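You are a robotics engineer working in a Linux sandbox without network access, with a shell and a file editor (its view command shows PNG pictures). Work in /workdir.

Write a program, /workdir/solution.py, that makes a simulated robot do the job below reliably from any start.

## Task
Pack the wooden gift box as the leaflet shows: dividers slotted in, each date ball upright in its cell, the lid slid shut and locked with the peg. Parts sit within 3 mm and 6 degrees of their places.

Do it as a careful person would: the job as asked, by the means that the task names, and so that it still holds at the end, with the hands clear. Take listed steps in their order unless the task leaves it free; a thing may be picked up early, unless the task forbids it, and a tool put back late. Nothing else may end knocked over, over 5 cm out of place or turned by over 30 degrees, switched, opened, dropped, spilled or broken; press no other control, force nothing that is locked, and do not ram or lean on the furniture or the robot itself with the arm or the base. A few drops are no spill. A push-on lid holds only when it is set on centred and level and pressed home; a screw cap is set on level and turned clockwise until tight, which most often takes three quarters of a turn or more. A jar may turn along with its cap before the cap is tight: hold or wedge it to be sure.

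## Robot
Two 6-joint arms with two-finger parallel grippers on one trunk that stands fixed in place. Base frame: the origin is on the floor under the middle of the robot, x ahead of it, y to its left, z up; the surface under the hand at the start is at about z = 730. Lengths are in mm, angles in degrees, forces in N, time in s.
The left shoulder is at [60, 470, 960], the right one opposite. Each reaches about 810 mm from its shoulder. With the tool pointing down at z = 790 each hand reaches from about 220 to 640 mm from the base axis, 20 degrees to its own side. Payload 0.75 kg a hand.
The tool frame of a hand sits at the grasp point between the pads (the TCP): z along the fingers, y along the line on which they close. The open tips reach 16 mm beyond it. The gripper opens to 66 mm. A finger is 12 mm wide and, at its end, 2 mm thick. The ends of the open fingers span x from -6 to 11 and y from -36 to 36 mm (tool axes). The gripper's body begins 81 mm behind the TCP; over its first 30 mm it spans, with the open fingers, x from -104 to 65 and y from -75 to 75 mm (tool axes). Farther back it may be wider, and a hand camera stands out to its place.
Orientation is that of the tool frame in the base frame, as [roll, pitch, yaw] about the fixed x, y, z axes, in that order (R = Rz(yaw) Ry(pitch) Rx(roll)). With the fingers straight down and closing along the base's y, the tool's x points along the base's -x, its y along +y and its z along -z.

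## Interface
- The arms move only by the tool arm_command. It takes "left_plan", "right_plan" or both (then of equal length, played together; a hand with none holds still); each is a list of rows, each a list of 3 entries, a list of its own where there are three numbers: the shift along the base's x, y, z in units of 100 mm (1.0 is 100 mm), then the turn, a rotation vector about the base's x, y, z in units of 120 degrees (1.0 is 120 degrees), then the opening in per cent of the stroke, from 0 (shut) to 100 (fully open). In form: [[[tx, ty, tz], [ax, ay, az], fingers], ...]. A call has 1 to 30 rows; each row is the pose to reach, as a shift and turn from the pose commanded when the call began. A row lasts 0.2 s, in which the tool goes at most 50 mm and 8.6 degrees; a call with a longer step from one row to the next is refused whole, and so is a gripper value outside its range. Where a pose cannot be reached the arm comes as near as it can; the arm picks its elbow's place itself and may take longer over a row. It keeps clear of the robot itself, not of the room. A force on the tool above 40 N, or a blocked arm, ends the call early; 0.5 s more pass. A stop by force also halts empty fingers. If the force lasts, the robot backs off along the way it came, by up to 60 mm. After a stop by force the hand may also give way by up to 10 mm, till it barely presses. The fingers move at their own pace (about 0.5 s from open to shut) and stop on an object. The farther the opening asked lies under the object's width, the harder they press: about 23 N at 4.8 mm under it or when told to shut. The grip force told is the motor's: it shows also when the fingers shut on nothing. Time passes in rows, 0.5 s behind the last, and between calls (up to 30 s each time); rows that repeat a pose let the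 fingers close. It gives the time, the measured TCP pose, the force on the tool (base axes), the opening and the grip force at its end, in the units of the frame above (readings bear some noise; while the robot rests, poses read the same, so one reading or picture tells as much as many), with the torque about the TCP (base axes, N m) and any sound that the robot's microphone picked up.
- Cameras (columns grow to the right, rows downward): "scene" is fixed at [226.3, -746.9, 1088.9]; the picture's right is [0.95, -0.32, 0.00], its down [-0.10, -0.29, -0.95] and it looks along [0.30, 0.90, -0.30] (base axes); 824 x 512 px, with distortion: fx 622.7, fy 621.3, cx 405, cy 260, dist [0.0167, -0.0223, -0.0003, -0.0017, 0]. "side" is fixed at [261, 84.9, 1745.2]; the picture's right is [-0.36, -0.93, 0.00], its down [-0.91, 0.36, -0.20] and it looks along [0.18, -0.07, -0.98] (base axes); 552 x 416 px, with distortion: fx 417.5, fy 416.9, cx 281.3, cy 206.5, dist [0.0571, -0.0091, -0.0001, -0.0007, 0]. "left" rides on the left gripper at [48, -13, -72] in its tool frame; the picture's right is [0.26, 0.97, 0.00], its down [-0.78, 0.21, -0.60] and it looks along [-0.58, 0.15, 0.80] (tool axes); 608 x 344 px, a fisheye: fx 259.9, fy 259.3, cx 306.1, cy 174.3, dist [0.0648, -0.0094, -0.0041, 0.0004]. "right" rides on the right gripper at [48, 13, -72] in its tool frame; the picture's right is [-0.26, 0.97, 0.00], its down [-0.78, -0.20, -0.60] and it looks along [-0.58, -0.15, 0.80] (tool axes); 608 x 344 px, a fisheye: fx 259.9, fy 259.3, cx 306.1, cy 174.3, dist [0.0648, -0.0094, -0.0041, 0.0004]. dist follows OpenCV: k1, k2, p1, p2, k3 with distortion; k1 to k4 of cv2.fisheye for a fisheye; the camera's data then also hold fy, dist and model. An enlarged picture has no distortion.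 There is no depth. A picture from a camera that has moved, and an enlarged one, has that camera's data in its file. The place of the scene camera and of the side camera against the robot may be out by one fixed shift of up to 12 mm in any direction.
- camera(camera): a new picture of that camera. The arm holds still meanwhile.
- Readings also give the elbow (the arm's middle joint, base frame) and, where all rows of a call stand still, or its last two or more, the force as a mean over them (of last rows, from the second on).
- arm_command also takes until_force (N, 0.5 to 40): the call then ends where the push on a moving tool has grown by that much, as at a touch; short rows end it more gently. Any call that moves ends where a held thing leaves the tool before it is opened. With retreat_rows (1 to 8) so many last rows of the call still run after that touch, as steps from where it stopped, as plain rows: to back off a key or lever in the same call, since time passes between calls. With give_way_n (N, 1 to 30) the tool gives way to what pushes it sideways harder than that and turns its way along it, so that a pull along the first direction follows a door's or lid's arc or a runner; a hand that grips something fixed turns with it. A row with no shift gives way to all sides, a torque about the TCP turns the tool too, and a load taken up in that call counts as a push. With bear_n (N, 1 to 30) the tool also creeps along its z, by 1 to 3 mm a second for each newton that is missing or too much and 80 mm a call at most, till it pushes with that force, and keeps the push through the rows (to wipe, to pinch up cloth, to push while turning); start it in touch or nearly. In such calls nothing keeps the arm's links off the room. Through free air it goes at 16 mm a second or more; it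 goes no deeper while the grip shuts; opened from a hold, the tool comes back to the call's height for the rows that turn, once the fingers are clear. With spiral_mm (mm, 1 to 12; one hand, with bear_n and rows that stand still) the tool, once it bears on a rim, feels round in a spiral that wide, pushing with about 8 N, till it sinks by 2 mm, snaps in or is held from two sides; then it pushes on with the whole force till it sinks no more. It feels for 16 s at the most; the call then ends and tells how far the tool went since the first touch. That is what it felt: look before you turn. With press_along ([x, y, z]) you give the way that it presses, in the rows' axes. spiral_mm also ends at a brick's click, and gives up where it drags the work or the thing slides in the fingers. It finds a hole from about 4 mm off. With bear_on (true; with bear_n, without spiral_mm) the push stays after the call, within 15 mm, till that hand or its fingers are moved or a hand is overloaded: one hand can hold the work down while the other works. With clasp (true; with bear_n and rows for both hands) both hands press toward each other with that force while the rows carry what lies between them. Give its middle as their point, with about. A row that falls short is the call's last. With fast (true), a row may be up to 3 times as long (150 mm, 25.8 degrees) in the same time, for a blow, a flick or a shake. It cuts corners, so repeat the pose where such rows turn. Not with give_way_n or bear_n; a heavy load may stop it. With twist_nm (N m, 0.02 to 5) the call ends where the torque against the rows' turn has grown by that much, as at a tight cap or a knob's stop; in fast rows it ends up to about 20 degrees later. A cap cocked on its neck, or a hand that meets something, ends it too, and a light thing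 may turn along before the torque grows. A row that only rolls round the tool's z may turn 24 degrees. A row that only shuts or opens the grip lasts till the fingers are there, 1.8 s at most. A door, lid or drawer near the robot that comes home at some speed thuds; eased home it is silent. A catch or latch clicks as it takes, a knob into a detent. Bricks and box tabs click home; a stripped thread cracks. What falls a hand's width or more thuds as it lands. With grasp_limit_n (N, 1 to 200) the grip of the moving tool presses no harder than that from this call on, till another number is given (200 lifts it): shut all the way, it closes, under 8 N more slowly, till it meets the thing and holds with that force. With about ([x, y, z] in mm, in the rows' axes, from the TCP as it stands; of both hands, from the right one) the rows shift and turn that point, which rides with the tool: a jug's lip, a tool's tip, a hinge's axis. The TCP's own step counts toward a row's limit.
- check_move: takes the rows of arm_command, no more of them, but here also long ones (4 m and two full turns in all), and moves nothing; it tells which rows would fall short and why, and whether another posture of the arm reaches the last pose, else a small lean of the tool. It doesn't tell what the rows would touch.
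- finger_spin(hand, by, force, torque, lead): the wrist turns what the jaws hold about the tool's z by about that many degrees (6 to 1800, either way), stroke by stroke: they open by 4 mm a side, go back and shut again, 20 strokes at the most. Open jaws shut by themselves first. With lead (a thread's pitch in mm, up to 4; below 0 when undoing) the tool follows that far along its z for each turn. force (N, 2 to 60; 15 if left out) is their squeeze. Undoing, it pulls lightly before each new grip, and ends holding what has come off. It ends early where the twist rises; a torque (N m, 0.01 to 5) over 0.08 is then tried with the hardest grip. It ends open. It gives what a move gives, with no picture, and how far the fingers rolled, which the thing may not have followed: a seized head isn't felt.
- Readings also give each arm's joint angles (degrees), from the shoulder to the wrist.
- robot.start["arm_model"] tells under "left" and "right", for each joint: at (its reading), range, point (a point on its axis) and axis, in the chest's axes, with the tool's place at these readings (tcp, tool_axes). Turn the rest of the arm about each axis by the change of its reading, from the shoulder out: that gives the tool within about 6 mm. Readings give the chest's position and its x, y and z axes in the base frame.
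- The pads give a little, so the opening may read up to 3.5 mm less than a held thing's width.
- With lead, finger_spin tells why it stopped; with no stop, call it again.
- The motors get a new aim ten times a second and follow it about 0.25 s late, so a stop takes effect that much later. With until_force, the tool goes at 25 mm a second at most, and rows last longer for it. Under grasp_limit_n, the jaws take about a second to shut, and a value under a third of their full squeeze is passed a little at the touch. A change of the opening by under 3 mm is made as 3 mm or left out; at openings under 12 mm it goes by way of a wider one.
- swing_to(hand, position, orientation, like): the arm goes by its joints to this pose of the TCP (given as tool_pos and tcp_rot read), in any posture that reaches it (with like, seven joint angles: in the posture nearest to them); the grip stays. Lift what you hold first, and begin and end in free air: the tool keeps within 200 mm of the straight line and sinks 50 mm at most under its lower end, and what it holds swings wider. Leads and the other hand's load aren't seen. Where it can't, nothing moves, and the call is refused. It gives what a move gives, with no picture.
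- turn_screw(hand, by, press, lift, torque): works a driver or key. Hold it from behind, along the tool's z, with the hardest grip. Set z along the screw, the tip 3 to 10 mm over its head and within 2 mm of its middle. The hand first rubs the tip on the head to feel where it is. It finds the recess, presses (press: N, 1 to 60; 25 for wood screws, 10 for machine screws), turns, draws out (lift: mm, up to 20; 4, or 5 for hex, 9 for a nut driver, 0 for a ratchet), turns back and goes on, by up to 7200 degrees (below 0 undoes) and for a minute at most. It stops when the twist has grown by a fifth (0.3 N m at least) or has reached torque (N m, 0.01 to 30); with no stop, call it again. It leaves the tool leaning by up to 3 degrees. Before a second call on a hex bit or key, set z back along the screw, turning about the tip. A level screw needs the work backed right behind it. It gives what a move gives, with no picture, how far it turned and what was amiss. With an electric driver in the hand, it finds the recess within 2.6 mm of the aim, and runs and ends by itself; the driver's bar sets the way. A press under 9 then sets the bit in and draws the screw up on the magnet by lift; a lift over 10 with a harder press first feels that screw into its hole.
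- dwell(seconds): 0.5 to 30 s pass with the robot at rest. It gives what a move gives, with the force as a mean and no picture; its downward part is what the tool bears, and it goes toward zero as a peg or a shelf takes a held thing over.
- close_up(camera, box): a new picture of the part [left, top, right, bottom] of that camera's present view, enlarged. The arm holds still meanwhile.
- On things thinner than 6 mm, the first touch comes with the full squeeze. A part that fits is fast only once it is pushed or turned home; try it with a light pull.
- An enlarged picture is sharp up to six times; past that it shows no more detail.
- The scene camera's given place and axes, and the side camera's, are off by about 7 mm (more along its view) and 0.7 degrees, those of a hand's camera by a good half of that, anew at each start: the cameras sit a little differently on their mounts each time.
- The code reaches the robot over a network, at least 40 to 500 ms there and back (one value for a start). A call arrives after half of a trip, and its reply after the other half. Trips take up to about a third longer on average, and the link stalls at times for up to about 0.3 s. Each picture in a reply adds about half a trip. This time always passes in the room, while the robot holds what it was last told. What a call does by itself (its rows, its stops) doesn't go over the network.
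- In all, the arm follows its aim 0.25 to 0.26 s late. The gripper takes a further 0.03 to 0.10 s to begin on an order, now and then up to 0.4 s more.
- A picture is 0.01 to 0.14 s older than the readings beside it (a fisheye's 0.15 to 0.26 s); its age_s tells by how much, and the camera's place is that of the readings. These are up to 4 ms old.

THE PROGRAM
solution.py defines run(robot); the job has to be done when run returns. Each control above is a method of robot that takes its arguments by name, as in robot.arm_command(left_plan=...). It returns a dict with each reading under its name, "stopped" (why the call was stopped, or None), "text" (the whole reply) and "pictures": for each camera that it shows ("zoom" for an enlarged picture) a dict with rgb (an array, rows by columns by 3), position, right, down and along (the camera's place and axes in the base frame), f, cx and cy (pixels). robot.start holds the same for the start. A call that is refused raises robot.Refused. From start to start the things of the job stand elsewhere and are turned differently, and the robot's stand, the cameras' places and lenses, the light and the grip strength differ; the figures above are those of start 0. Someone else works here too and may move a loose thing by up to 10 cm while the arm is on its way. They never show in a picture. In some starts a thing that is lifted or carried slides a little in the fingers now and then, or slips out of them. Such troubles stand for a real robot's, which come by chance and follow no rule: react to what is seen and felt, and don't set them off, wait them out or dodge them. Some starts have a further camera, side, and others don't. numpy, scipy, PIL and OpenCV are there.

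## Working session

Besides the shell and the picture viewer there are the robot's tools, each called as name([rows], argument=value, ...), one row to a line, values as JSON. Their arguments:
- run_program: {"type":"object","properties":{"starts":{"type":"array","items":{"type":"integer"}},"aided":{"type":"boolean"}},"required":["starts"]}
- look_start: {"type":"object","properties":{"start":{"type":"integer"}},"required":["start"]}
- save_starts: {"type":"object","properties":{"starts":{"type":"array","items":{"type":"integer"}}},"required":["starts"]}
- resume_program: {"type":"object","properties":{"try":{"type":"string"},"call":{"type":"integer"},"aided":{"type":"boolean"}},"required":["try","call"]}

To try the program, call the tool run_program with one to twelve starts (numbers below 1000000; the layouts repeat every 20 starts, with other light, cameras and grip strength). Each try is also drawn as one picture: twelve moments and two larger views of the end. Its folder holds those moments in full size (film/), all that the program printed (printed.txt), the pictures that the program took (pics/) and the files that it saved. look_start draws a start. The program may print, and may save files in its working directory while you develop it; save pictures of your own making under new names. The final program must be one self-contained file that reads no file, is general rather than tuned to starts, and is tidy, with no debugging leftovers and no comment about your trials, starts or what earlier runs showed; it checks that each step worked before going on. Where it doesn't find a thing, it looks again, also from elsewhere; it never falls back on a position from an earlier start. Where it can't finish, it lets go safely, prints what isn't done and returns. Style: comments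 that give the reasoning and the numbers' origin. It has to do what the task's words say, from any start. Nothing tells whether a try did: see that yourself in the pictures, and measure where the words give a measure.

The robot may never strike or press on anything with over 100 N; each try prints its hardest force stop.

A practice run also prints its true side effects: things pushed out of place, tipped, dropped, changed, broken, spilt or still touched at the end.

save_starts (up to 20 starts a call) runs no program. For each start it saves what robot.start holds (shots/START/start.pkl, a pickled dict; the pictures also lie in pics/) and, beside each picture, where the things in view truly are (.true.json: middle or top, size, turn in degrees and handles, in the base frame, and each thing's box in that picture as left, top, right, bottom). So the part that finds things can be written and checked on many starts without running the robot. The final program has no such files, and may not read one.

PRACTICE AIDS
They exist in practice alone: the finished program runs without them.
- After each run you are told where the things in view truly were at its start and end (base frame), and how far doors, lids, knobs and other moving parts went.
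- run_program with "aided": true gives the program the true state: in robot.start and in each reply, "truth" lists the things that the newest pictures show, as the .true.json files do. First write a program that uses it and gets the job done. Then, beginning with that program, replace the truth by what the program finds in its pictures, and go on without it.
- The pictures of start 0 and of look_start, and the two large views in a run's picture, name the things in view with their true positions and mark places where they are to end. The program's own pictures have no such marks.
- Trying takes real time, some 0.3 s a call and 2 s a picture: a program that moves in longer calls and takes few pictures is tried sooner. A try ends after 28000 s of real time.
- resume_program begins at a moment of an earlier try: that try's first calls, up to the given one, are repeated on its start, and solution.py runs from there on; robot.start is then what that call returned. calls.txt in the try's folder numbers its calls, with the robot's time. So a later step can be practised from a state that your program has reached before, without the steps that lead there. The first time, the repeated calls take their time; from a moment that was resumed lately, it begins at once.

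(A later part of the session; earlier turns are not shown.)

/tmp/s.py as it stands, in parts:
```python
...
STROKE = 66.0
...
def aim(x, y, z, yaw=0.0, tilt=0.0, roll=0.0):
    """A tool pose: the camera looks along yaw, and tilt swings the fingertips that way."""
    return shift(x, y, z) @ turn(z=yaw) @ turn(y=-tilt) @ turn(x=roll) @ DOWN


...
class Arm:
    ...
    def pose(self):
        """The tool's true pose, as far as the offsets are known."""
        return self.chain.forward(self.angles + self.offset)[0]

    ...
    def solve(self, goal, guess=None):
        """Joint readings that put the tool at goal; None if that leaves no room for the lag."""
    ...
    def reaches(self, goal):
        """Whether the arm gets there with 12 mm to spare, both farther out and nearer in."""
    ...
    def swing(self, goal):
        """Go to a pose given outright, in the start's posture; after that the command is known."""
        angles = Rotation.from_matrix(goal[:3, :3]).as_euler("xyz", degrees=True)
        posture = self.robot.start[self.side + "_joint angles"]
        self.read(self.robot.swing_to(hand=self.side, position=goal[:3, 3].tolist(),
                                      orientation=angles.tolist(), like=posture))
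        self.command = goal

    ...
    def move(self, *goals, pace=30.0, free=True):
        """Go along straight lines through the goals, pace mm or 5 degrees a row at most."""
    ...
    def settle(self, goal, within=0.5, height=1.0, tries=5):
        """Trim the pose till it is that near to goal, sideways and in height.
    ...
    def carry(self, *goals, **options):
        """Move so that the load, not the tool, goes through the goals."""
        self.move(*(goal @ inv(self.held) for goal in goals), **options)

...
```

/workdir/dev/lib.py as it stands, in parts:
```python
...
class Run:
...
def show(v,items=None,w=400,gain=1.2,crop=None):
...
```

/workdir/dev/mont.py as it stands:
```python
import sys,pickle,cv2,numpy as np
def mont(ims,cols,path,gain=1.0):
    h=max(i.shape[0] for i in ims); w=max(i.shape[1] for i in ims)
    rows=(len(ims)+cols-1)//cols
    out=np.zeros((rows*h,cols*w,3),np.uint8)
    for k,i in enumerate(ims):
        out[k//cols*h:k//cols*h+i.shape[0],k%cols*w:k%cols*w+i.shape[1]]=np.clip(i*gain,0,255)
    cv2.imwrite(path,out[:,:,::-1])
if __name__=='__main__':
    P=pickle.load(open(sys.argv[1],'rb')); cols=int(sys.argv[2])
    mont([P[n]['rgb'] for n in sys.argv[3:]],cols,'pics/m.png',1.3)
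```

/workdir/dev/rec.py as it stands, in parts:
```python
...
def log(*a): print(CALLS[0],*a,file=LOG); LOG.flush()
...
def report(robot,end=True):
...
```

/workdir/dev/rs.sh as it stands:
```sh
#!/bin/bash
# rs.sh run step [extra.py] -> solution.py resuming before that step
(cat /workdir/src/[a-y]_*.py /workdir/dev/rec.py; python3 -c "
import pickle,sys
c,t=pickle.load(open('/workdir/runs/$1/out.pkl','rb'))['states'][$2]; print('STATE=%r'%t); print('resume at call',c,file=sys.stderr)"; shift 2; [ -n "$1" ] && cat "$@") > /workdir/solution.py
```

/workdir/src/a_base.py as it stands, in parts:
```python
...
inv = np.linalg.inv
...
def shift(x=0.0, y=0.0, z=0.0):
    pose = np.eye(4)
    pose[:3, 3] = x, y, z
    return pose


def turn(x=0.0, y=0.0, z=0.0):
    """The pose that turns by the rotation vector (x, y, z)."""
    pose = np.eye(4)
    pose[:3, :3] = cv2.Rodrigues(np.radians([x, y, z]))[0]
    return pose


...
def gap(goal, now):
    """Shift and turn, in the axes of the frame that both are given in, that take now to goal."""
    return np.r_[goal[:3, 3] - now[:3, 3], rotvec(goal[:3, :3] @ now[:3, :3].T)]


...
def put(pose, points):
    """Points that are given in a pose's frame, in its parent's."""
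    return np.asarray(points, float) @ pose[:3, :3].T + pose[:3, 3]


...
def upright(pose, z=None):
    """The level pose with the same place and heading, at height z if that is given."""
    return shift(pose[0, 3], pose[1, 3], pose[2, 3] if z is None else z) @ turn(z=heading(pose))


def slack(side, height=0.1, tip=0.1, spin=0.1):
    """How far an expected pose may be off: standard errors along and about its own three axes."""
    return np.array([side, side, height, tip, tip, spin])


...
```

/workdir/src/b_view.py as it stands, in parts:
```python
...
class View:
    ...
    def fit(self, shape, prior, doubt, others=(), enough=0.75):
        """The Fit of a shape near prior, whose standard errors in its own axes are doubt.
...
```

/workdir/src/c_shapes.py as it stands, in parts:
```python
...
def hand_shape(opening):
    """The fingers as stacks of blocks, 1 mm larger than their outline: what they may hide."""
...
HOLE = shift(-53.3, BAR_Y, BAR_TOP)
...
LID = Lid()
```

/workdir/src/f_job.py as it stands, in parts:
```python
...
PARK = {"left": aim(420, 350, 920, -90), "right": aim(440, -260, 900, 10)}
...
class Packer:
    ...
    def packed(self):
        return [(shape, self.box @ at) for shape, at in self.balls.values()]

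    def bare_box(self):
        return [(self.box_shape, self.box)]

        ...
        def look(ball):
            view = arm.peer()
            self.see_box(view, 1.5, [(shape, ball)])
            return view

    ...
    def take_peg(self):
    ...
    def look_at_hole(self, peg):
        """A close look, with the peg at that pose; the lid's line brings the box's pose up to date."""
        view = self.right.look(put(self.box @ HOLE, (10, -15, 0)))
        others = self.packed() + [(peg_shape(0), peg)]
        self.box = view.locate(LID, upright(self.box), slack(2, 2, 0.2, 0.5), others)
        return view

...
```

View /workdir/pics/m.png

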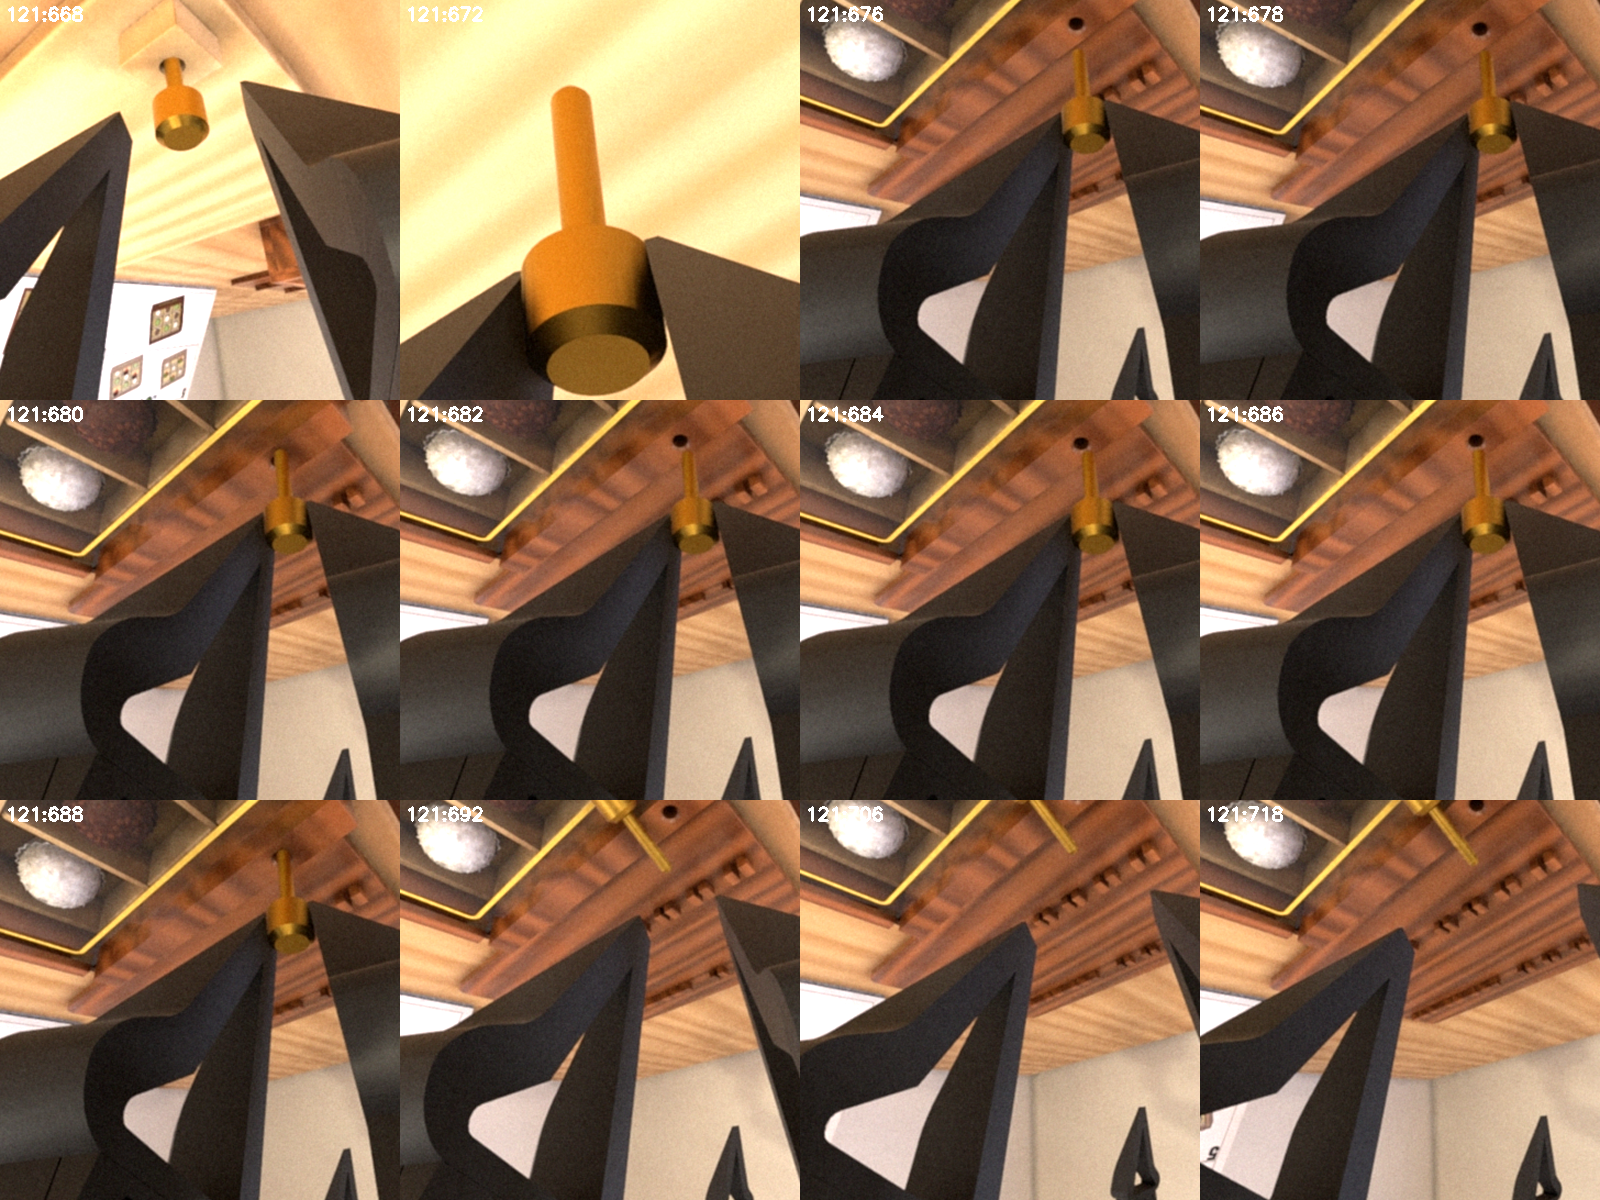

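```bash
cd /workdir && sed -n 95,338p src/b_view.py
```

```text
        """The pose of a thing that should be near guess. A poor fit is tried again more widely."""
        fit = self.fit(shape, guess, doubt, others)
        # A fit that has caught on a neighbouring edge still finds a bit more than the least share.
        if fit.share < shape.least + 0.22:
            wide = self.fit(shape, guess, np.multiply(wider, doubt), others)
            if wide.share > fit.share + 0.1 and wide.count > fit.count:
                fit = wide
        if not shape.shown_by(fit):
            raise Trouble(f"the {shape.name} isn't seen where it should be")
        return fit.pose


# Rough RGB of the materials; only their ratios count. ANY stands for a look that isn't known.
# PALE is birch that faces up inside the box, where it gets more light than the sides do.
WALNUT, BIRCH, PALE, FELT, TABLE, GOLD, BRASS, COCONUT, PISTACHIO, COCOA, ANY = range(11)
COLOURS = np.log(np.array([(92, 48, 32), (150, 114, 74), (225, 175, 118), (160, 122, 45), (165, 112, 72),
                           (190, 145, 55), (125, 82, 20), (185, 167, 150), (100, 108, 48),
                           (60, 34, 24), (1, 1, 1)]) + 8.0)
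# Shading moves all three channels alike by about 0.2; grain and tint move each by about 0.06.
SCATTER = inv(0.2 ** 2 * np.ones((3, 3)) + 0.06 ** 2 * np.eye(3))


class Shape:
    """A thing as blocks (x range, y range, z range, material) in its own frame, before a ground.

    It counts as seen where the share least of its expected edge points is found, and fewest of them.
    """

    def __init__(self, name, blocks, ground=TABLE, spacing=3.0, least=0.5, fewest=30):
        self.name, self.least, self.fewest = name, least, fewest
        spans = np.sort(np.array([block[:3] for block in blocks], float), axis=2)
        self.low, self.high = spans[..., 0], spans[..., 1]
        self.material = np.array([block[3] for block in blocks] + [ground])
        points, along = [], []
        for span, material in zip(spans, self.material):
            for axis in range(3 if material != ANY else 0):
                count = int(np.ceil(np.ptp(span[axis]) / spacing))
                ticks = span[axis, 0] + np.ptp(span[axis]) * (np.arange(count) + 0.5) / count
                ranges = [ticks if other == axis else span[other] for other in range(3)]
                points += list(itertools.product(*ranges))
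                along += [np.eye(3)[axis]] * (4 * count)
        self.points, self.along = np.array(points), np.array(along)

    def shown_by(self, fit):
        return fit.share >= self.least and fit.count >= self.fewest

    def cast(self, eye, rays):
        """The material that each ray from eye meets first, and how far off (own frame)."""
        rays = np.where(np.abs(rays) < 1e-9, 1e-9, rays).astype(np.float32)
        enter, leave = 0.0, np.inf
        for axis in range(3):
            a = (self.low[:, axis] - eye[axis]).astype(np.float32) / rays[:, axis, None]
            b = (self.high[:, axis] - eye[axis]).astype(np.float32) / rays[:, axis, None]
            enter, leave = np.maximum(enter, np.minimum(a, b)), np.minimum(leave, np.maximum(a, b))
        reach = np.c_[np.where(enter < leave, enter, np.inf), np.full(len(rays), 1e5)]
        return self.material[reach.argmin(1)], reach.min(1)

    def edges(self, view, pose, others=()):
        """Points of the edges that part two materials in the view.

        Gives the points, their pixels, the normals there and the colour step along each normal.
        others holds (shape, pose) of things around; all poses are in the camera's frame.
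        """
        keep = view.usable(view.pixels(put(pose, self.points)))
        points, along = self.points[keep], self.along[keep]
        eye = inv(pose)[:3, 3]
        rays, distance = unit(points - eye), norm(points - eye, axis=1)
        across = unit(np.cross(rays, along))
        # Rays just beside an edge, and 1.5 pixels off, tell what is seen on its two sides.
        beside = np.vstack([unit(rays + across * k / view.focal[0]) for k in (0.3, -0.3, 1.5, -1.5)])
        material, reach = self.cast(eye, beside)
        for shape, place in others:
            link = inv(place) @ pose
            theirs, their_reach = shape.cast(inv(place)[:3, 3], beside @ link[:3, :3].T)
            material = np.where(their_reach < reach, theirs, material)
            reach = np.minimum(reach, their_reach)
        plus, minus, far_plus, far_minus = material.reshape(4, -1)
        keep = (plus != minus) & (plus == far_plus) & (minus == far_minus)
        keep &= (plus != ANY) & (minus != ANY) & (reach.reshape(4, -1)[:2].min(0) > distance - 2)
        keep &= np.abs((rays * along).sum(1)) < 0.97  # an edge seen end-on has no clear direction
        points, along, across = points[keep], along[keep], across[keep]
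        pixels = view.pixels(put(pose, points))
        normals = unit(view.pixels(put(pose, points + 0.1 * along)) - pixels)[:, ::-1] * (1, -1)
        aside = view.pixels(put(pose, points + 0.1 * across)) - pixels
        normals *= np.sign((normals * aside).sum(1))[:, None]
        return points, pixels, normals, COLOURS[plus[keep]] - COLOURS[minus[keep]]


class Round(Shape):
    """A turned thing of one material: convex parts, each given as (height, radius) circles.

    Each outline is sampled at 70 points; it has only a place to be found, for which 9 will do.
    """

    def __init__(self, name, parts, material, ground=BIRCH, least=0.5):
        blocks = [((-r, r), (-r, r), (part[0][0], part[-1][0]), ANY)
                  for part in parts for r in [max(radius for _, radius in part)]]
        super().__init__(name, blocks, ground, least=least, fewest=9)
        self.own, self.ground = material, ground
        angles = np.radians(np.arange(0, 360, 4))
        self.parts = [np.array([(r * np.cos(a), r * np.sin(a), z) for z, r in part for a in angles])
                      for part in parts]

    def edges(self, view, pose, others=()):
        """As for blocks, but the edges are the outline, which changes with the view."""
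        rims, outlines = [], []
        for part in self.parts:
            flat = put(pose, part)
            flat = flat[:, :2] / np.maximum(flat[:, 2:], 1)
            corners = part[cv2.convexHull(flat.astype(np.float32), returnPoints=False)[:, 0]]
            corners = np.vstack([corners, corners[:1]])
            outline = view.pixels(put(pose, corners))
            run = np.r_[0, np.cumsum(norm(np.diff(outline, axis=0), axis=1))]
            ticks = np.linspace(0, run[-1], 70, endpoint=False)
            rims.append(np.array([np.interp(ticks, run, c) for c in corners.T]).T)
            outlines.append(outline.astype(np.float32))
        points = np.vstack(rims)
        pixels = view.pixels(put(pose, points)).reshape(len(rims), -1, 2)
        normals = unit(np.roll(pixels, -1, 1) - np.roll(pixels, 1, 1))[..., ::-1] * (1, -1)
        pixels, normals = pixels.reshape(-1, 2), normals.reshape(-1, 2)
        beyond = pixels + 1.5 * normals
        keep = view.usable(pixels)
        for outline in outlines:
            keep &= np.array([cv2.pointPolygonTest(outline, tuple(p), False) < 0 for p in beyond.tolist()])
        behind, reach = np.full(len(points), self.ground), np.full(len(points), 1e5)
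        for shape, place in others:
            theirs, their_reach = shape.cast(inv(place)[:3, 3], view.rays(beyond) @ place[:3, :3])
            behind, reach = np.where(their_reach < reach, theirs, behind), np.minimum(reach, their_reach)
        keep &= (behind != ANY) & (reach > norm(put(pose, points), axis=1) - 2)
        return points[keep], pixels[keep], normals[keep], COLOURS[behind[keep]] - COLOURS[self.own]


def edge_profiles(view, pixels, normals, steps, reach):
    """How well the colour step at each half pixel along each normal matches the expected one."""
    ticks = np.arange(-2 * reach - 2, 2 * reach + 3) / 2
    lines = pixels[:, None] + normals[:, None] * ticks[:, None]
    tangents = (normals[:, ::-1] * (1, -1))[:, None]
    colour = sum(view.sample(view.colour, lines + k * tangents) for k in (-1.2, 0, 1.2)) / 3
    # Ratios are the same under any exposure or tint. A logarithm would draw a blurred edge toward
    # its dark side, so the short profiles that place an edge are divided by their mean instead.
    colour = colour / colour.mean(1, keepdims=True) if reach < 5 else np.log(colour)
    weights = steps @ SCATTER
    level = np.einsum("nmc,nc->nm", colour, weights / (weights * steps).sum(1, keepdims=True))
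    return (level[:, 4:] - level[:, :-4]) * view.usable(lines[:, 2:-2])


def pixel_slopes(view, pose, points, pixels, normals):
    """Pixels that each edge point moves along its normal for a mm or degree of the pose."""
    return np.array([((view.pixels(put(pose @ step_pose(0.01 * e), points)) - pixels)
                      * normals).sum(1) / 0.01 for e in np.eye(6)]).T


class Fit:
    """A fitted pose; share: the part of the expected edges found; spread: its standard errors."""

    def __init__(self, pose, share=0.0, count=0, spread=np.full(6, np.inf)):
        self.pose, self.share, self.count, self.spread = pose, share, count, spread


def better(*fits):
    """The fit that finds the most edges while missing the fewest."""
    return max(fits, key=lambda fit: fit.count * fit.share)


def search_pose(view, shape, pose, doubt, others, rng):
    """Cross-entropy search for the pose that lays the most edges on matching colour steps.

    Each round tries 700 poses and narrows in on the best 45. The steps are blurred as much as the
    tries are still spread, so that a near miss scores too.
    """
    points, pixels, normals, steps = shape.edges(view, pose, others)
    if len(points) < 12:  # two for each of the six unknowns
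        return pose
    pick = rng.permutation(len(points))[:400]
    points, pixels, normals, steps = points[pick], pixels[pick], normals[pick], steps[pick]
    slopes = pixel_slopes(view, pose, points, pixels, normals)
    reach = int(np.clip(3 * np.median(norm(slopes * doubt, axis=1)), 5, 70))
    # Wood grain makes steps of up to 0.08 of an edge's; no single strong edge may outvote the rest.
    match = np.tanh(2.5 * np.maximum(edge_profiles(view, pixels, normals, steps, reach) - 0.08, 0))
    match[:, [0, -1]] = 0
    mean, root = np.zeros(6), np.diag(doubt)
    for _ in range(14):
        blur = np.clip(0.35 * np.median(norm(slopes @ root, axis=1)), 0.5, 8)
        soft = gaussian_filter1d(match, 2 * blur, axis=1, mode="constant") * np.sqrt(blur)
        tries = mean + rng.standard_normal((700, 6)) @ root.T
        index = np.clip(np.rint(2 * (tries @ slopes.T + reach)).astype(int), 0, 4 * reach)
        score = soft[np.arange(len(points)), index].mean(1) - 0.002 * ((tries / doubt) ** 2).sum(1)
        best = tries[np.argsort(-score)[:45]]
        spread = 0.75 * np.cov(best.T) + 0.25 * root @ root.T
        mean, root = best.mean(0), np.linalg.cholesky(spread + 1e-12 * np.eye(6))
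    return pose @ step_pose(mean)


def edge_offsets(view, pixels, normals, steps, reach):
    """Sub-pixel offset of the matching step near each edge point, and whether there is one.

    The top of a parabola through the nearest peak gives the offset. In shade an edge keeps only
    a fifth of its contrast, so peaks from 0.14 on count.
    """
    match = edge_profiles(view, pixels, normals, steps, reach)
    ticks = np.arange(-2 * reach, 2 * reach + 1) / 2
    peak = (match * np.exp(-(ticks / reach) ** 2))[:, 1:-1].argmax(1) + 1
    rows = np.arange(len(match))
    for _ in range(2):
        peak = np.clip(peak + np.sign(match[rows, peak + 1] - match[rows, peak]).clip(0)
                       - np.sign(match[rows, peak - 1] - match[rows, peak]).clip(0),
                       1, len(ticks) - 2).astype(int)
    left, top, right = (match[rows, peak + k] for k in (-1, 0, 1))
    fine = 0.25 * (left - right) / np.minimum(left - 2 * top + right, -1e-6)
    return ticks[peak] + np.clip(fine, -0.5, 0.5), (top > 0.14) & (top >= np.maximum(left, right))


def polish_pose(view, shape, pose, prior, doubt, others):
    """Robust least squares on the sub-pixel edges, held loosely to the prior pose."""
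    for reach in (4, 3, 2):
        points, pixels, normals, steps = shape.edges(view, pose, others)
        if len(points) < 12:
            return Fit(pose)
        offsets, found = edge_offsets(view, pixels, normals, steps, reach)
        slopes = pixel_slopes(view, pose, points, pixels, normals)
        link = inv(pose) @ prior
        back, six = np.r_[link[:3, 3], rotvec(link)], np.zeros(6)
        for _ in range(6):
            # Neighbouring edge points err alike, so each counts as if it were good to 1 pixel.
            weights = found / (1 + ((offsets - slopes @ six) / (0.25 * reach)) ** 2)
            normal = slopes.T @ (slopes * weights[:, None]) + np.diag(doubt ** -2.0)
            six = np.linalg.solve(normal, slopes.T @ (weights * offsets) + back / doubt ** 2)
        pose = pose @ step_pose(six)
    good = found & (np.abs(offsets - slopes @ six) < 1.0)
    return Fit(pose, good.mean(), int(good.sum()), np.sqrt(np.diag(inv(normal))))


def fit_shape(view, shape, prior, doubt, others=(), enough=0.7):
    """Search, then polish, with new random tries until enough of the edges are found."""
    doubt = np.array(doubt, float)
    best = Fit(prior)
    for seed in range(4):
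        rng = np.random.default_rng(seed)
        pose = search_pose(view, shape, prior, doubt, others, rng)
        pose = search_pose(view, shape, pose, 0.35 * doubt, others, rng)
        best = better(best, polish_pose(view, shape, pose, prior, doubt, others))
        if best.share >= enough:
            break
    return best
```

```bash
cd /workdir && cat dev/rec.py dev/ed.py; grep -n "peg\|Peg" runs/050_start121/log.txt | cut -c1-160 | head -40
```

```text
# ======== development harness
import pickle,base64,traceback,hashlib,sys,zlib,time as _time
np.set_printoptions(precision=1,suppress=True,linewidth=200)
REC=[]; MOVES=[]; CALLS=[0]; LOG=open('log.txt','w'); CLOCK=[0]; SHAPES={}
def log(*a): print(CALLS[0],*a,file=LOG); LOG.flush()
class Counted:
    def __init__(s,r): s.r=r; s.start=r.start; s.Refused=r.Refused
    def __getattr__(s,n):
        f=getattr(s.r,n)
        def g(**k):
            CALLS[0]+=1; r=f(**k); CLOCK[0]=r.get('clock',CLOCK[0])
            if r.get('stopped'): log('STOP',n,r['stopped'])
            t=r.get('text','')
            if n=='arm_command' and ('short' in t or 'reach' in t): log('TEXT',t[:t.find('clock')][:400].replace('\n',' '))
            for l in t.split('\n'):
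                if 'sound' in l.lower() or 'heard' in l.lower(): log('SOUND',l[:200])
            if 'truth' in r and r['truth']: TRUTH[:]=r['truth']
            return r
        return g
TRUTH=[]
def caller():
    f=sys._getframe(2); out=[]
    while f and len(out)<2:
        if f.f_code.co_name not in('locate','see_box','see_load','<listcomp>','<genexpr>','run','persist','exp'): out.append(f.f_code.co_name)
        f=f.f_back
    return '<'.join(out)
def pack(sh): return SHAPES.setdefault(id(sh),(sh,(type(sh).__name__,sh.__dict__)))[1]
_fit=View.fit
def fit_(self,shape,prior,doubt,others=(),enough=0.75):
    f=_fit(self,shape,prior,doubt,others,enough); c=caller(); name=getattr(shape,'name','fingers')
    if not hasattr(self,'md5'): self.md5=hashlib.md5(np.ascontiguousarray(self.rgb)).hexdigest()
    REC.append(dict(call=CALLS[0],md5=self.md5,pose=self.pose,shape=pack(shape),prior=prior,doubt=doubt,fit=f.pose,share=f.share,count=f.count,others=[(pack(s),p) for s,p in others],hands=[(pack(s),p) for s,p in self.hands],by=c))
    log(f'#{len(REC)-1}',c,name.replace(' ','_'),'%.2f'%f.share,f.count,gap(inv(prior)@f.pose,np.eye(4)),'@',f.pose[:3,3]); return f
View.fit=fit_
_grip=Arm.grip
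def grip_(self,opening,**k): _grip(self,opening,**k); log('grip',self.side,round(opening,1),'->',self.opening,self.reply[self.side+'_grasp_force'])
Arm.grip=grip_
_follow=Arm.follow
def follow_(self,path,free=True):
    want=self.chain.forward(path[-1]+self.offset)[0]; was=self.pose
    b0,p0,a0=self.bias.copy(),self.play.copy(),self.angles
    _follow(self,path,free); MOVES.append((self.side,a0,np.array(path[-3:]),b0,p0,self.angles,free,bool(self.load))); log('  move',self.side[0],caller(),want[:3,3],'by %.1f'%norm(gap(want,was)[:3]),'miss',gap(self.pose,want)[:3],'F',np.array(self.reply[self.side+'_contact_force']))
def follow__(self,path,free=True):
    try: follow_(self,path,free)
    finally:
        if np.abs(self.angles-path[-1]).max()>5: log('ASTRAY',self.angles,path[-1],self.reply['text'][:1500].replace('\n',' '))
Arm.follow=follow__
def small(v):
    return dict(rgb=np.zeros((v.height,v.width,3),np.uint8),f=v.focal[0],fy=v.focal[1],cx=v.centre[0]+.5*v.fisheye,cy=v.centre[1]+.5*v.fisheye,dist=v.dist,model='fisheye' if v.fisheye else '',position=v.pose[:3,3],right=v.pose[:3,0],down=v.pose[:3,1],along=v.pose[:3,2])
def save(job,index,key=None):
    st={k:v for k,v in job.__dict__.items() if k not in('left','right','arms','robot','box_shape','balls')}
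    st['balls']={k:(s.own,p) for k,(s,p) in job.balls.items()}
    for A in job.arms:
        d={k:v for k,v in A.__dict__.items() if k not in('robot','chain','whole','reply')}; d['load']=A.load and pack(A.load); d['chain']=A.chain.__dict__; d['whole']=small(A.whole); d['reply']={k:v for k,v in A.reply.items() if k not in('pictures','text','truth')}; st[A.side]=d
    st['calls']=CALLS[0]; st['index']=index
    st['again']=key is not None
    STATES[key or index]=(CALLS[0],base64.b64encode(zlib.compress(pickle.dumps(st))).decode())
STATES={}
def unpack(p):
    cls=globals()[p[0]]; s=cls.__new__(cls); s.__dict__.update(p[1]); return s
NOW=[]
def restore(robot,txt):
    st=pickle.loads(zlib.decompress(base64.b64decode(txt))); job=Packer.__new__(Packer); CALLS[0]=st.pop('calls'); index=st.pop('index')
    for side in ('left','right'):
        d=st.pop(side); A=Arm.__new__(Arm); A.__dict__.update(d); A.robot=robot; A.load=d['load'] and unpack(d['load']); A.chain=Chain.__new__(Chain); A.chain.__dict__.update(d['chain']); A.whole=View(d['whole']); setattr(job,side,A)
    job.vacant=[]; job.pegged=job.left.slipped=False; job.right.__dict__.setdefault('slipped',False)
    job.__dict__.update(st); job.robot=robot; job.arms=(job.left,job.right); job.build([]); job.balls={k:(Ball(o),p) for k,(o,p) in job.balls.items()}
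    return job,index
_print=print
def print(*a,**k):
    if 'file' not in k: log('PRINT',*a)
    if NOW and str(a[0]).startswith('Trouble with'): report(NOW[0].robot,None); save(*NOW,key=-CALLS[0])
    _print(*a,**k)
def run(robot):
    robot=Counted(robot); job,index=restore(robot,STATE) if 'STATE' in globals() else (Packer(robot),0)
    try:
        if 'exp' in globals(): return exp(robot,job)
        steps=job.steps()
        if 'PATCH' in globals():
            r=robot.dwell(seconds=.5)
            for a in job.arms: a.read(r); a.command=a.chain.forward(a.angles+a.bias)[0]; a.asked=a.opening
            job.__dict__.update(PATCH,again=1)
        if job.__dict__.pop('again',0): job.recover()
        for k in range(index,min(len(steps),globals().get('UNTIL',99))):
            save(job,k); NOW[:]=job,k
            log('STEP',k,steps[k][0],'t=%d'%CLOCK[0])
            if not job.persist(*steps[k]):
                print('Not done from',k,steps[k][0]); job.let_go(); break
            if 16<=k<17: report(robot,False)
            if k==0: log('CAL',job.left.offset,job.right.offset)
            if 'balls' in steps[k][0]: log('BALLS',{c:(p[:2,3]-(53*c[0],59*c[1])).round(1).tolist() for c,(s,p) in job.balls.items()})
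        else:
            if not any(a.load for a in job.arms): save(job,k+1)
    except Exception: traceback.print_exc(limit=-3,file=sys.stdout)
    finally:
        try: report(robot)
        except Exception: traceback.print_exc(limit=-1,file=sys.stdout)
        pickle.dump(dict(fits=REC,moves=MOVES,states=STATES),open('out.pkl','wb'))
def report(robot,end=True):
    if not robot.start.get('truth'): return
    T={}
    for cam in ('scene','left','right')[:3 if end else 1]:
        for t in robot.camera(camera=cam).get('truth') or []: T[t['name'],tuple(t['centre'])]=t
    T=list(T.values()); log('TRUTHS',[(t['name'],t['centre'],t['yaw'],t['tilt']) for t in T])
    if end is None: return
    b=[t for t in T if 'box' in t['name']][0]; yaw=(b['yaw']+45)%90-45; B=shift(*b['centre'][:2],730)@turn(z=yaw)@shift(y=-2.5); out=[]
    for t in T:
        p=put(inv(B),t['centre']); n=t['name']
        if 'ball' in n: r,c=round(p[0]/53),round(p[1]/59); e=p-(53*r,59*c,22); n=n[:4]+'%+d%+d'%(r,c)
        elif 'long' in n: e=p-(np.sign(p[0])*26.5,0,18); n='long'
        elif 'short' in n: e=p-(0,np.sign(p[1])*29.5,18); n='short'
        elif 'lid' in n: e=p-(0,5.5,53); n='lid'
        elif 'peg' in n: e=p-(-53.3,98,54); n='peg'
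        else: continue
        out.append('%s %.1f,%.1f,%.0f%s'%(n,*e,' T%d'%t['tilt'] if t['tilt'] else ''))
    log('RESULT box',b['centre'][:2],yaw,' | '.join(sorted(out)))
def sub(path, old, new):
    path='/workdir/'+path; s=open(path).read(); assert s.count(old)==1,(path,old,s.count(old)); open(path,'w').write(s.replace(old,new))
def between(path, a, b, new):
    path='/workdir/'+path; s=open(path).read(); i=s.index(a); j=s.index(b,i) if b else len(s); open(path,'w').write(s[:i]+new+s[j:])
795:546 TRUTHS [('wooden gift box', [372.0, 28.0, 757.0], -90.0, 0), ('long divider', [346.0, 26.0, 748.0], -90.0, 0), ('short divider', [372.0, 56.0, 748.0], 0
796:546 RESULT box [372.0, 28.0] 0.0 coco+0+0 1.0,0.5,0 | coco+0+1 1.0,0.5,0 | coco+1+1 1.0,-0.5,0 | coco+1-1 0.0,-0.5,0 | coco-1+0 0.0,-0.5,0 | coco-1-1 1.0,0.
851:587 STEP 19 the peg t=1028
853:589 #459 find_round<find peg 0.93 78 [-1.5  0.1 -0.3  0.   0.   0. ] @ [ 380.8 -300.   739.7]
855:591 #460 take<grip_peg peg 0.80 79 [ 2.1  1.2 -1.7 -0.  -0.2  0. ] @ [ 382.9 -298.7  738. ]
858:594 #461 take<grip_peg peg 0.86 95 [ 0.2  0.9  0.6  0.  -0.   0. ] @ [ 383.1 -297.8  738.6]
861:597 #462 take_peg<enter_peg peg 1.00 74 [ 1.8 -0.3 -0.5  1.4 -1.3  0. ] @ [ 385.3 -297.3  808.9]
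869:605 #463 look_at_hole<enter_peg lid 0.83 285 [-0.   0.   1.7  0.  -0.1 -0.1] @ [372.   26.1 731.6]
870:605 #464 enter_peg<lock peg's_hole 0.50 35 [ 1.2  0.8  0.   0.  -0.  -0. ] @ [320.4 125.2 791.6]
871:605 #465 enter_peg<lock peg's_hole 0.49 34 [ 1.2  0.8  0.1  0.  -0.  -0. ] @ [320.4 125.2 791.6]
874:607 #467 measure<enter_peg peg 0.56 40 [ 0.1  0.2 -0.1 -0.1 -0.3  0. ] @ [319.1 127.  802.2]
875:607 #468 measure<enter_peg peg 0.57 43 [ 1.4  0.5 -1.4 -1.7 -0.3  0. ] @ [320.5 127.4 800.9]
878:609 #470 measure<enter_peg peg 0.64 47 [ 0.  -0.  -0.  -0.2 -0.3  0. ] @ [319.7 124.4 798. ]
879:609 #471 measure<enter_peg peg 0.64 47 [ 0.3  0.2 -0.5 -0.4 -0.3  0. ] @ [320.  124.6 797.6]
882:611 #473 measure<enter_peg peg 0.58 42 [ 0.1 -0.1  0.  -0.4 -0.6  0. ] @ [323.  127.1 800.1]
883:611 #474 measure<enter_peg peg 0.68 52 [ 0.9  0.8 -1.2 -0.9  1.2 -0. ] @ [323.7 128.  798.8]
886:613 #476 measure<enter_peg peg 0.69 52 [-0.2  0.1 -0.1 -0.4 -0.7  0. ] @ [319.  125.4 797.5]
887:613 #477 measure<enter_peg peg 0.71 53 [-0.1  0.2 -0.3 -0.4 -1.   0. ] @ [319.1 125.5 797.3]
891:615 #480 measure<enter_peg peg 0.59 44 [-0.3  0.1 -0.2 -0.3 -0.4  0. ] @ [321.4 126.5 800.2]
892:615 #481 measure<enter_peg peg 0.58 44 [ 0.   0.3 -0.6 -0.7 -0.   0. ] @ [321.7 126.7 799.8]
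895:617 #483 measure<enter_peg peg 0.60 45 [-0.3  0.1 -0.1 -0.2 -0.2  0. ] @ [321.2 125.9 800.6]
896:617 #484 measure<enter_peg peg 0.61 46 [-0.2  0.2 -0.2 -0.3 -0.2  0. ] @ [321.3 126.  800.4]
900:620 #486 measure<enter_peg peg 0.85 45 [-0.3  0.  -0.   0.3 -0.2  0. ] @ [320.3 126.6 782.1]
904:624 #487 look_at_hole<see_peg lid 0.93 300 [ 0.   0.3 -0.3  0.  -0.   0.2] @ [371.4  26.8 731.7]
905:624 #488 see_peg<lock peg 0.59 41 [ 0.3 -0.2 -0.2  0.4  0.4  0. ] @ [318.6 124.6 765.4]
906:624 #489 see_peg<lock peg 0.14 10 [ 0.1  0.1  5.3 -0.2  0.1 -0. ] @ [318.3 125.  781. ]
908:628 TRUTHS [('wooden gift box', [373.0, 27.0, 757.0], -90.0, 0), ('long divider', [346.0, 24.0, 748.0], -90.0, 0), ('short divider', [373.0, 54.0, 748.0], 0
909:628 RESULT box [373.0, 27.0] 0.0 coco+0+0 0.0,0.5,0 | coco+0+1 0.0,-0.5,0 | coco+1+1 1.0,-0.5,0 | coco+1-1 -1.0,-0.5,0 | coco-1+0 -1.0,-0.5,0 | coco-1-1 0.0
```

```bash
cd /workdir && cat > dev/e_side.py <<'EOF'

def exp(robot,job):
    self=job; arm,helper=job.right,job.left
    job.take_peg()
    arm.carry(upright(self.box) @ HOLE @ shift(z=40))
    arm.settle(upright(self.box) @ HOLE @ shift(z=30) @ inv(arm.held), 2, 3)
    arm.carry(upright(self.box) @ HOLE @ shift(z=8), pace=8)
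    view=self.look_at_hole(arm.pose@arm.held); own=view.fit(arm.load,arm.pose@arm.held,slack(.7,.5,1),self.bare_box()).pose
    helper.asked=STROKE
    for yaw,d,h,tilt in ((-90,150,40,25),(-70,150,40,25),(-50,160,40,25),(-110,150,40,25),(-70,130,10,35)):
        spot=upright(self.box)@HOLE@turn(z=yaw)@aim(-d,0,h,0,tilt)
        log('SPOT',yaw,d,h,tilt,helper.reaches(spot),helper.solve(spot))
        if not helper.reaches(spot): continue
        try: helper.move(spot)
        except Trouble as t: log('TROUBLE',t); helper.swing(PARK['left']); continue
        v=helper.look(put(self.box@HOLE,(30,-30,0)),220)
        v.hands.append((hand_shape(arm.opening),arm.pose))
        lid=v.fit(LID,upright(self.box),slack(4,3,.5,1),self.packed()+[(arm.load,own)]).pose
        link=self.box@inv(lid)
        f=v.fit(arm.load,inv(link)@own,slack(2,2,3),[(self.box_shape,lid)])
        log('PEG own',gap(inv(self.box@HOLE)@own,np.eye(4)),'helper',gap(inv(lid@HOLE)@f.pose,np.eye(4)),f.spread)
        report(robot,None)
EOF
dev/rs.sh 050_start121 19 dev/e_side.py
```

```text
resume at call 587
```

resume_program(try="050_start121", call=587, aided=true)

```text
start 121: the program ran to its end; ended at 1079 s after 29 calls; force stops 0; side effects: gift peg is still touched; picture: runs/054_start121/film.png
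truly, at the start (base frame, mm): wooden gift box middle [535.0, 36.0, 757.0], turned -88.0 degrees; long divider middle [397.0, 274.0, 752.0], turned -89.0 degrees; short divider middle [333.0, 273.0, 752.0], turned -89.0 degrees; long divider middle [429.0, 274.0, 752.0], turned -89.0 degrees; short divider middle [365.0, 273.0, 752.0], turned -89.0 degrees; coconut date ball middle [443.0, -145.0, 756.0], turned -88.0 degrees; coconut date ball middle [445.0, -215.0, 756.0], turned -88.0 degrees; coconut date ball middle [447.0, -285.0, 756.0], turned -88.0 degrees; pistachio date ball middle [518.0, -143.0, 756.0], turned -88.0 degrees; pistachio date ball middle [520.0, -213.0, 756.0], turned -88.0 degrees; pistachio date ball middle [522.0, -283.0, 756.0], turned -88.0 degrees; cocoa date ball middle [593.0, -141.0, 756.0], turned -88.0 degrees; cocoa date ball middle [595.0, -211.0, 756.0], turned -88.0 degrees; cocoa date ball middle [597.0, -281.0, 756.0], turned -88.0 degrees; sliding window lid middle [548.0, 276.0, 757.0], turned -89.0 degrees; brass peg middle [382.0, -302.0, 760.0], turned -88.0 degrees
truly, at the end (base frame, mm): wooden gift box middle [373.0, 27.0, 757.0], turned -90.0 degrees; long divider middle [346.0, 24.0, 748.0], turned -90.0 degrees; short divider middle [373.0, 54.0, 748.0], turned 0.0 degrees; long divider middle [399.0, 24.0, 748.0], turned -90.0 degrees; short divider middle [372.0, -5.0, 748.0], turned 0.0 degrees; coconut date ball middle [320.0, -34.0, 752.0], turned -90.0 degrees; coconut date ball middle [373.0, 25.0, 752.0], turned -123.0 degrees; coconut date ball middle [427.0, 83.0, 752.0], turned -105.0 degrees; pistachio date ball middle [426.0, 24.0, 752.0], turned -125.0 degrees; pistachio date ball middle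 [373.0, -35.0, 752.0], turned -29.0 degrees; pistachio date ball middle [320.0, 84.0, 752.0], turned -90.0 degrees; cocoa date ball middle [373.0, 83.0, 752.0], turned -79.0 degrees; cocoa date ball middle [319.0, 24.0, 752.0], turned -108.0 degrees; cocoa date ball middle [425.0, -35.0, 752.0], turned -147.0 degrees; sliding window lid middle [373.0, 29.0, 783.0], turned -90.0 degrees; brass peg middle [319.0, 122.0, 819.0], turned -90.0 degrees
```

```bash
cd /workdir && grep -v "^[0-9]* TRUTHS" runs/054_start121/log.txt | cut -c1-200 | tail -32; grep TRUTHS runs/054_start121/log.txt | grep -o "'brass peg.*" ; cd dev; python3 - <<'EOF'
from lib import *
R=Run('054_start121'); ims=[]
for k,f in enumerate(R.fits):
    if f['shape'][1].get('name')=='peg' and f['by'].startswith('exp') or f['by']=='':
        pass
ks=[k for k,f in enumerate(R.fits) if f['shape'][1].get('name')=='peg'][-5:]
for k in ks:
    v=R[k]; ims.append(show(v,w=530))
while len(ims)%3: ims.append(ims[0]*0)
cv2.imwrite('/workdir/pics/m.png',np.vstack([np.hstack(ims[i:i+3]) for i in range(0,len(ims),3)])[:,:,::-1])
EOF
```

```text
592   move r follow__<move [ 381.7 -300.9  785.6] by 45.9 miss [-1.2  0.3 -0.5] F [-1.9  0.5 -3.5]
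593   move r follow__<settle [ 381.8 -300.9  785.9] by 1.5 miss [-0.7  0.6 -0.3] F [-3.9 -0.1 -0.6]
594   move r follow__<settle [ 381.7 -300.9  785.9] by 1.0 miss [1.  0.6 0.4] F [-1.8 -0.2 -1.9]
595   move r follow__<settle [ 381.7 -300.9  785.9] by 1.3 miss [-0.1 -0.1  0.2] F [-3.3 -0.8 -1.8]
596 #2 take<grip_peg peg 0.92 102 [ 0.5  1.   0.5  0.  -0.   0. ] @ [ 383.1 -297.9  738.7]
597 grip right 0 -> 12.8 22.2
598   move r follow__<move [ 381.9 -301.3  856. ] by 70.0 miss [1.9 0.2 0.9] F [-0.6  0.8 -1.9]
599 #3 take_peg<<module> peg 1.00 64 [ 0.1  0.1  0.8  1.4 -0.   0. ] @ [ 385.3 -297.6  810.3]
600   move r follow__<move [317.9 122.1 876.6] by 428.7 miss [ 1.1 -3.9 -4.6] F [ -5.7 -15.4  -2.1]
601   move r follow__<move [317.9 122.1 866.6] by 6.7 miss [-0.3 -2.4 -6.1] F [-3.5 -8.2 -0.9]
602   move r follow__<move [317.9 122.1 866.6] by 6.6 miss [ 0.4  0.6 -0.8] F [-0.4 -1.4  0.1]
603   move r follow__<move [317.9 122.1 844.6] by 21.3 miss [-1.2 -0.  -0.1] F [-4.9 -9.1 -2.1]
604 #4 look_at_hole<<module> lid 0.74 248 [-0.1  0.1  2.1 -0.1 -0.1 -0.2] @ [371.9  26.2 732.1]
604 #5 <module><_run_code peg 0.64 41 [ 0.3  0.1  0.   0.  -0.2  0. ] @ [318.3 124.4 797.8]
604 SPOT -90 150 40 25 True [  24.4    7.8  134.3   39.2   34.3 -104.8]
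605   move l follow__<move [320.8 274.6 832.1] by 152.8 miss [ 2.1 -2.6  2.6] F [ 3.6 -1.8 -3.7]
606 #6 <module><_run_code lid 0.77 432 [ 2.  -2.9 -2.9  0.1 -0.4  0.4] @ [373.9  23.2 729.2]
606 #7 <module><_run_code peg 0.80 64 [-1.6 -1.7  2.2 -1.7  1.2 -0. ] @ [317.6 119.2 797.1]
606 PEG own [-1.1 -0.3  5.9  0.1 -0.1  0.4] helper [-2.7 -2.1  8.2 -1.6  1.1  0.4] [0.1 1.5 0.6 1.7 0.4 0.1]
607 SPOT -70 150 40 25 False [ 35.9  -1.4 147.4  44.7  18.3 -82.3]
607 SPOT -50 160 40 25 False [ 57.8  -6.5 153.6 -20.1   7.2  19.3]
607 SPOT -110 150 40 25 True [  21.6   18.6  116.5   30.4   48.9 -116.2]
608   move l follow__<move [372.  265.2 832.1] by 49.7 miss [ 0.5  1.5 -0.8] F [ 4.2 -1.7 -1.1]
609 #8 <module><_run_code lid 0.75 262 [ 1.5  2.2 -1.9 -0.6 -0.6  1.2] @ [373.4  28.4 730.2]
609 #9 <module><_run_code peg 0.81 70 [ 1.1 -2.   4.1 -1.6  1.8 -0. ] @ [318.3 124.  798.8]
609 PEG own [-1.1 -0.3  5.9  0.1 -0.1  0.4] helper [ 0.  -2.4 10.  -1.4  1.7  0.4] [0.5 1.5 0.4 1.6 0.6 0.1]
610 SPOT -70 130 10 35 True [  34.3    9.2  150.3  108.5   20.8 -148.3]
611   move l follow__<move [276.1 247.2 802.1] by 102.6 miss [1.2 1.7 3. ] F [-2.7  0.7 -0.5]
612 #10 <module><_run_code lid 0.55 226 [ 2.8 -2.4 -3.   0.2 -0.1 -0.2] @ [374.7  23.8 729.1]
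612 #11 <module><_run_code peg 0.89 70 [-1.4 -2.1  2.2  0.1  1.4 -0. ] @ [320.  119.7 797.4]
612 PEG own [-1.1 -0.3  5.9  0.1 -0.1  0.4] helper [-2.5 -2.5  8.1  0.2  1.3  0.4] [0.5 1.3 0.2 2.5 1.1 0.1]
616 RESULT box [373.0, 27.0] 0.0 coco+0+0 0.0,0.5,0 | coco+0+1 0.0,-0.5,0 | coco+1+1 1.0,-0.5,0 | coco+1-1 -1.0,-0.5,0 | coco-1+0 -1.0,-0.5,0 | coco-1-1 0.0,0.5,0 | lid 0.0,-1.0,0 | long -0.5,-0.5,0 |
'brass peg', [318.0, 122.0, 818.0], -90.0, 2)]
'brass peg', [319.0, 122.0, 819.0], -90.0, 2)]
'brass peg', [319.0, 122.0, 819.0], -90.0, 2)]
'brass peg', [319.0, 122.0, 819.0], -90.0, 2)]
```

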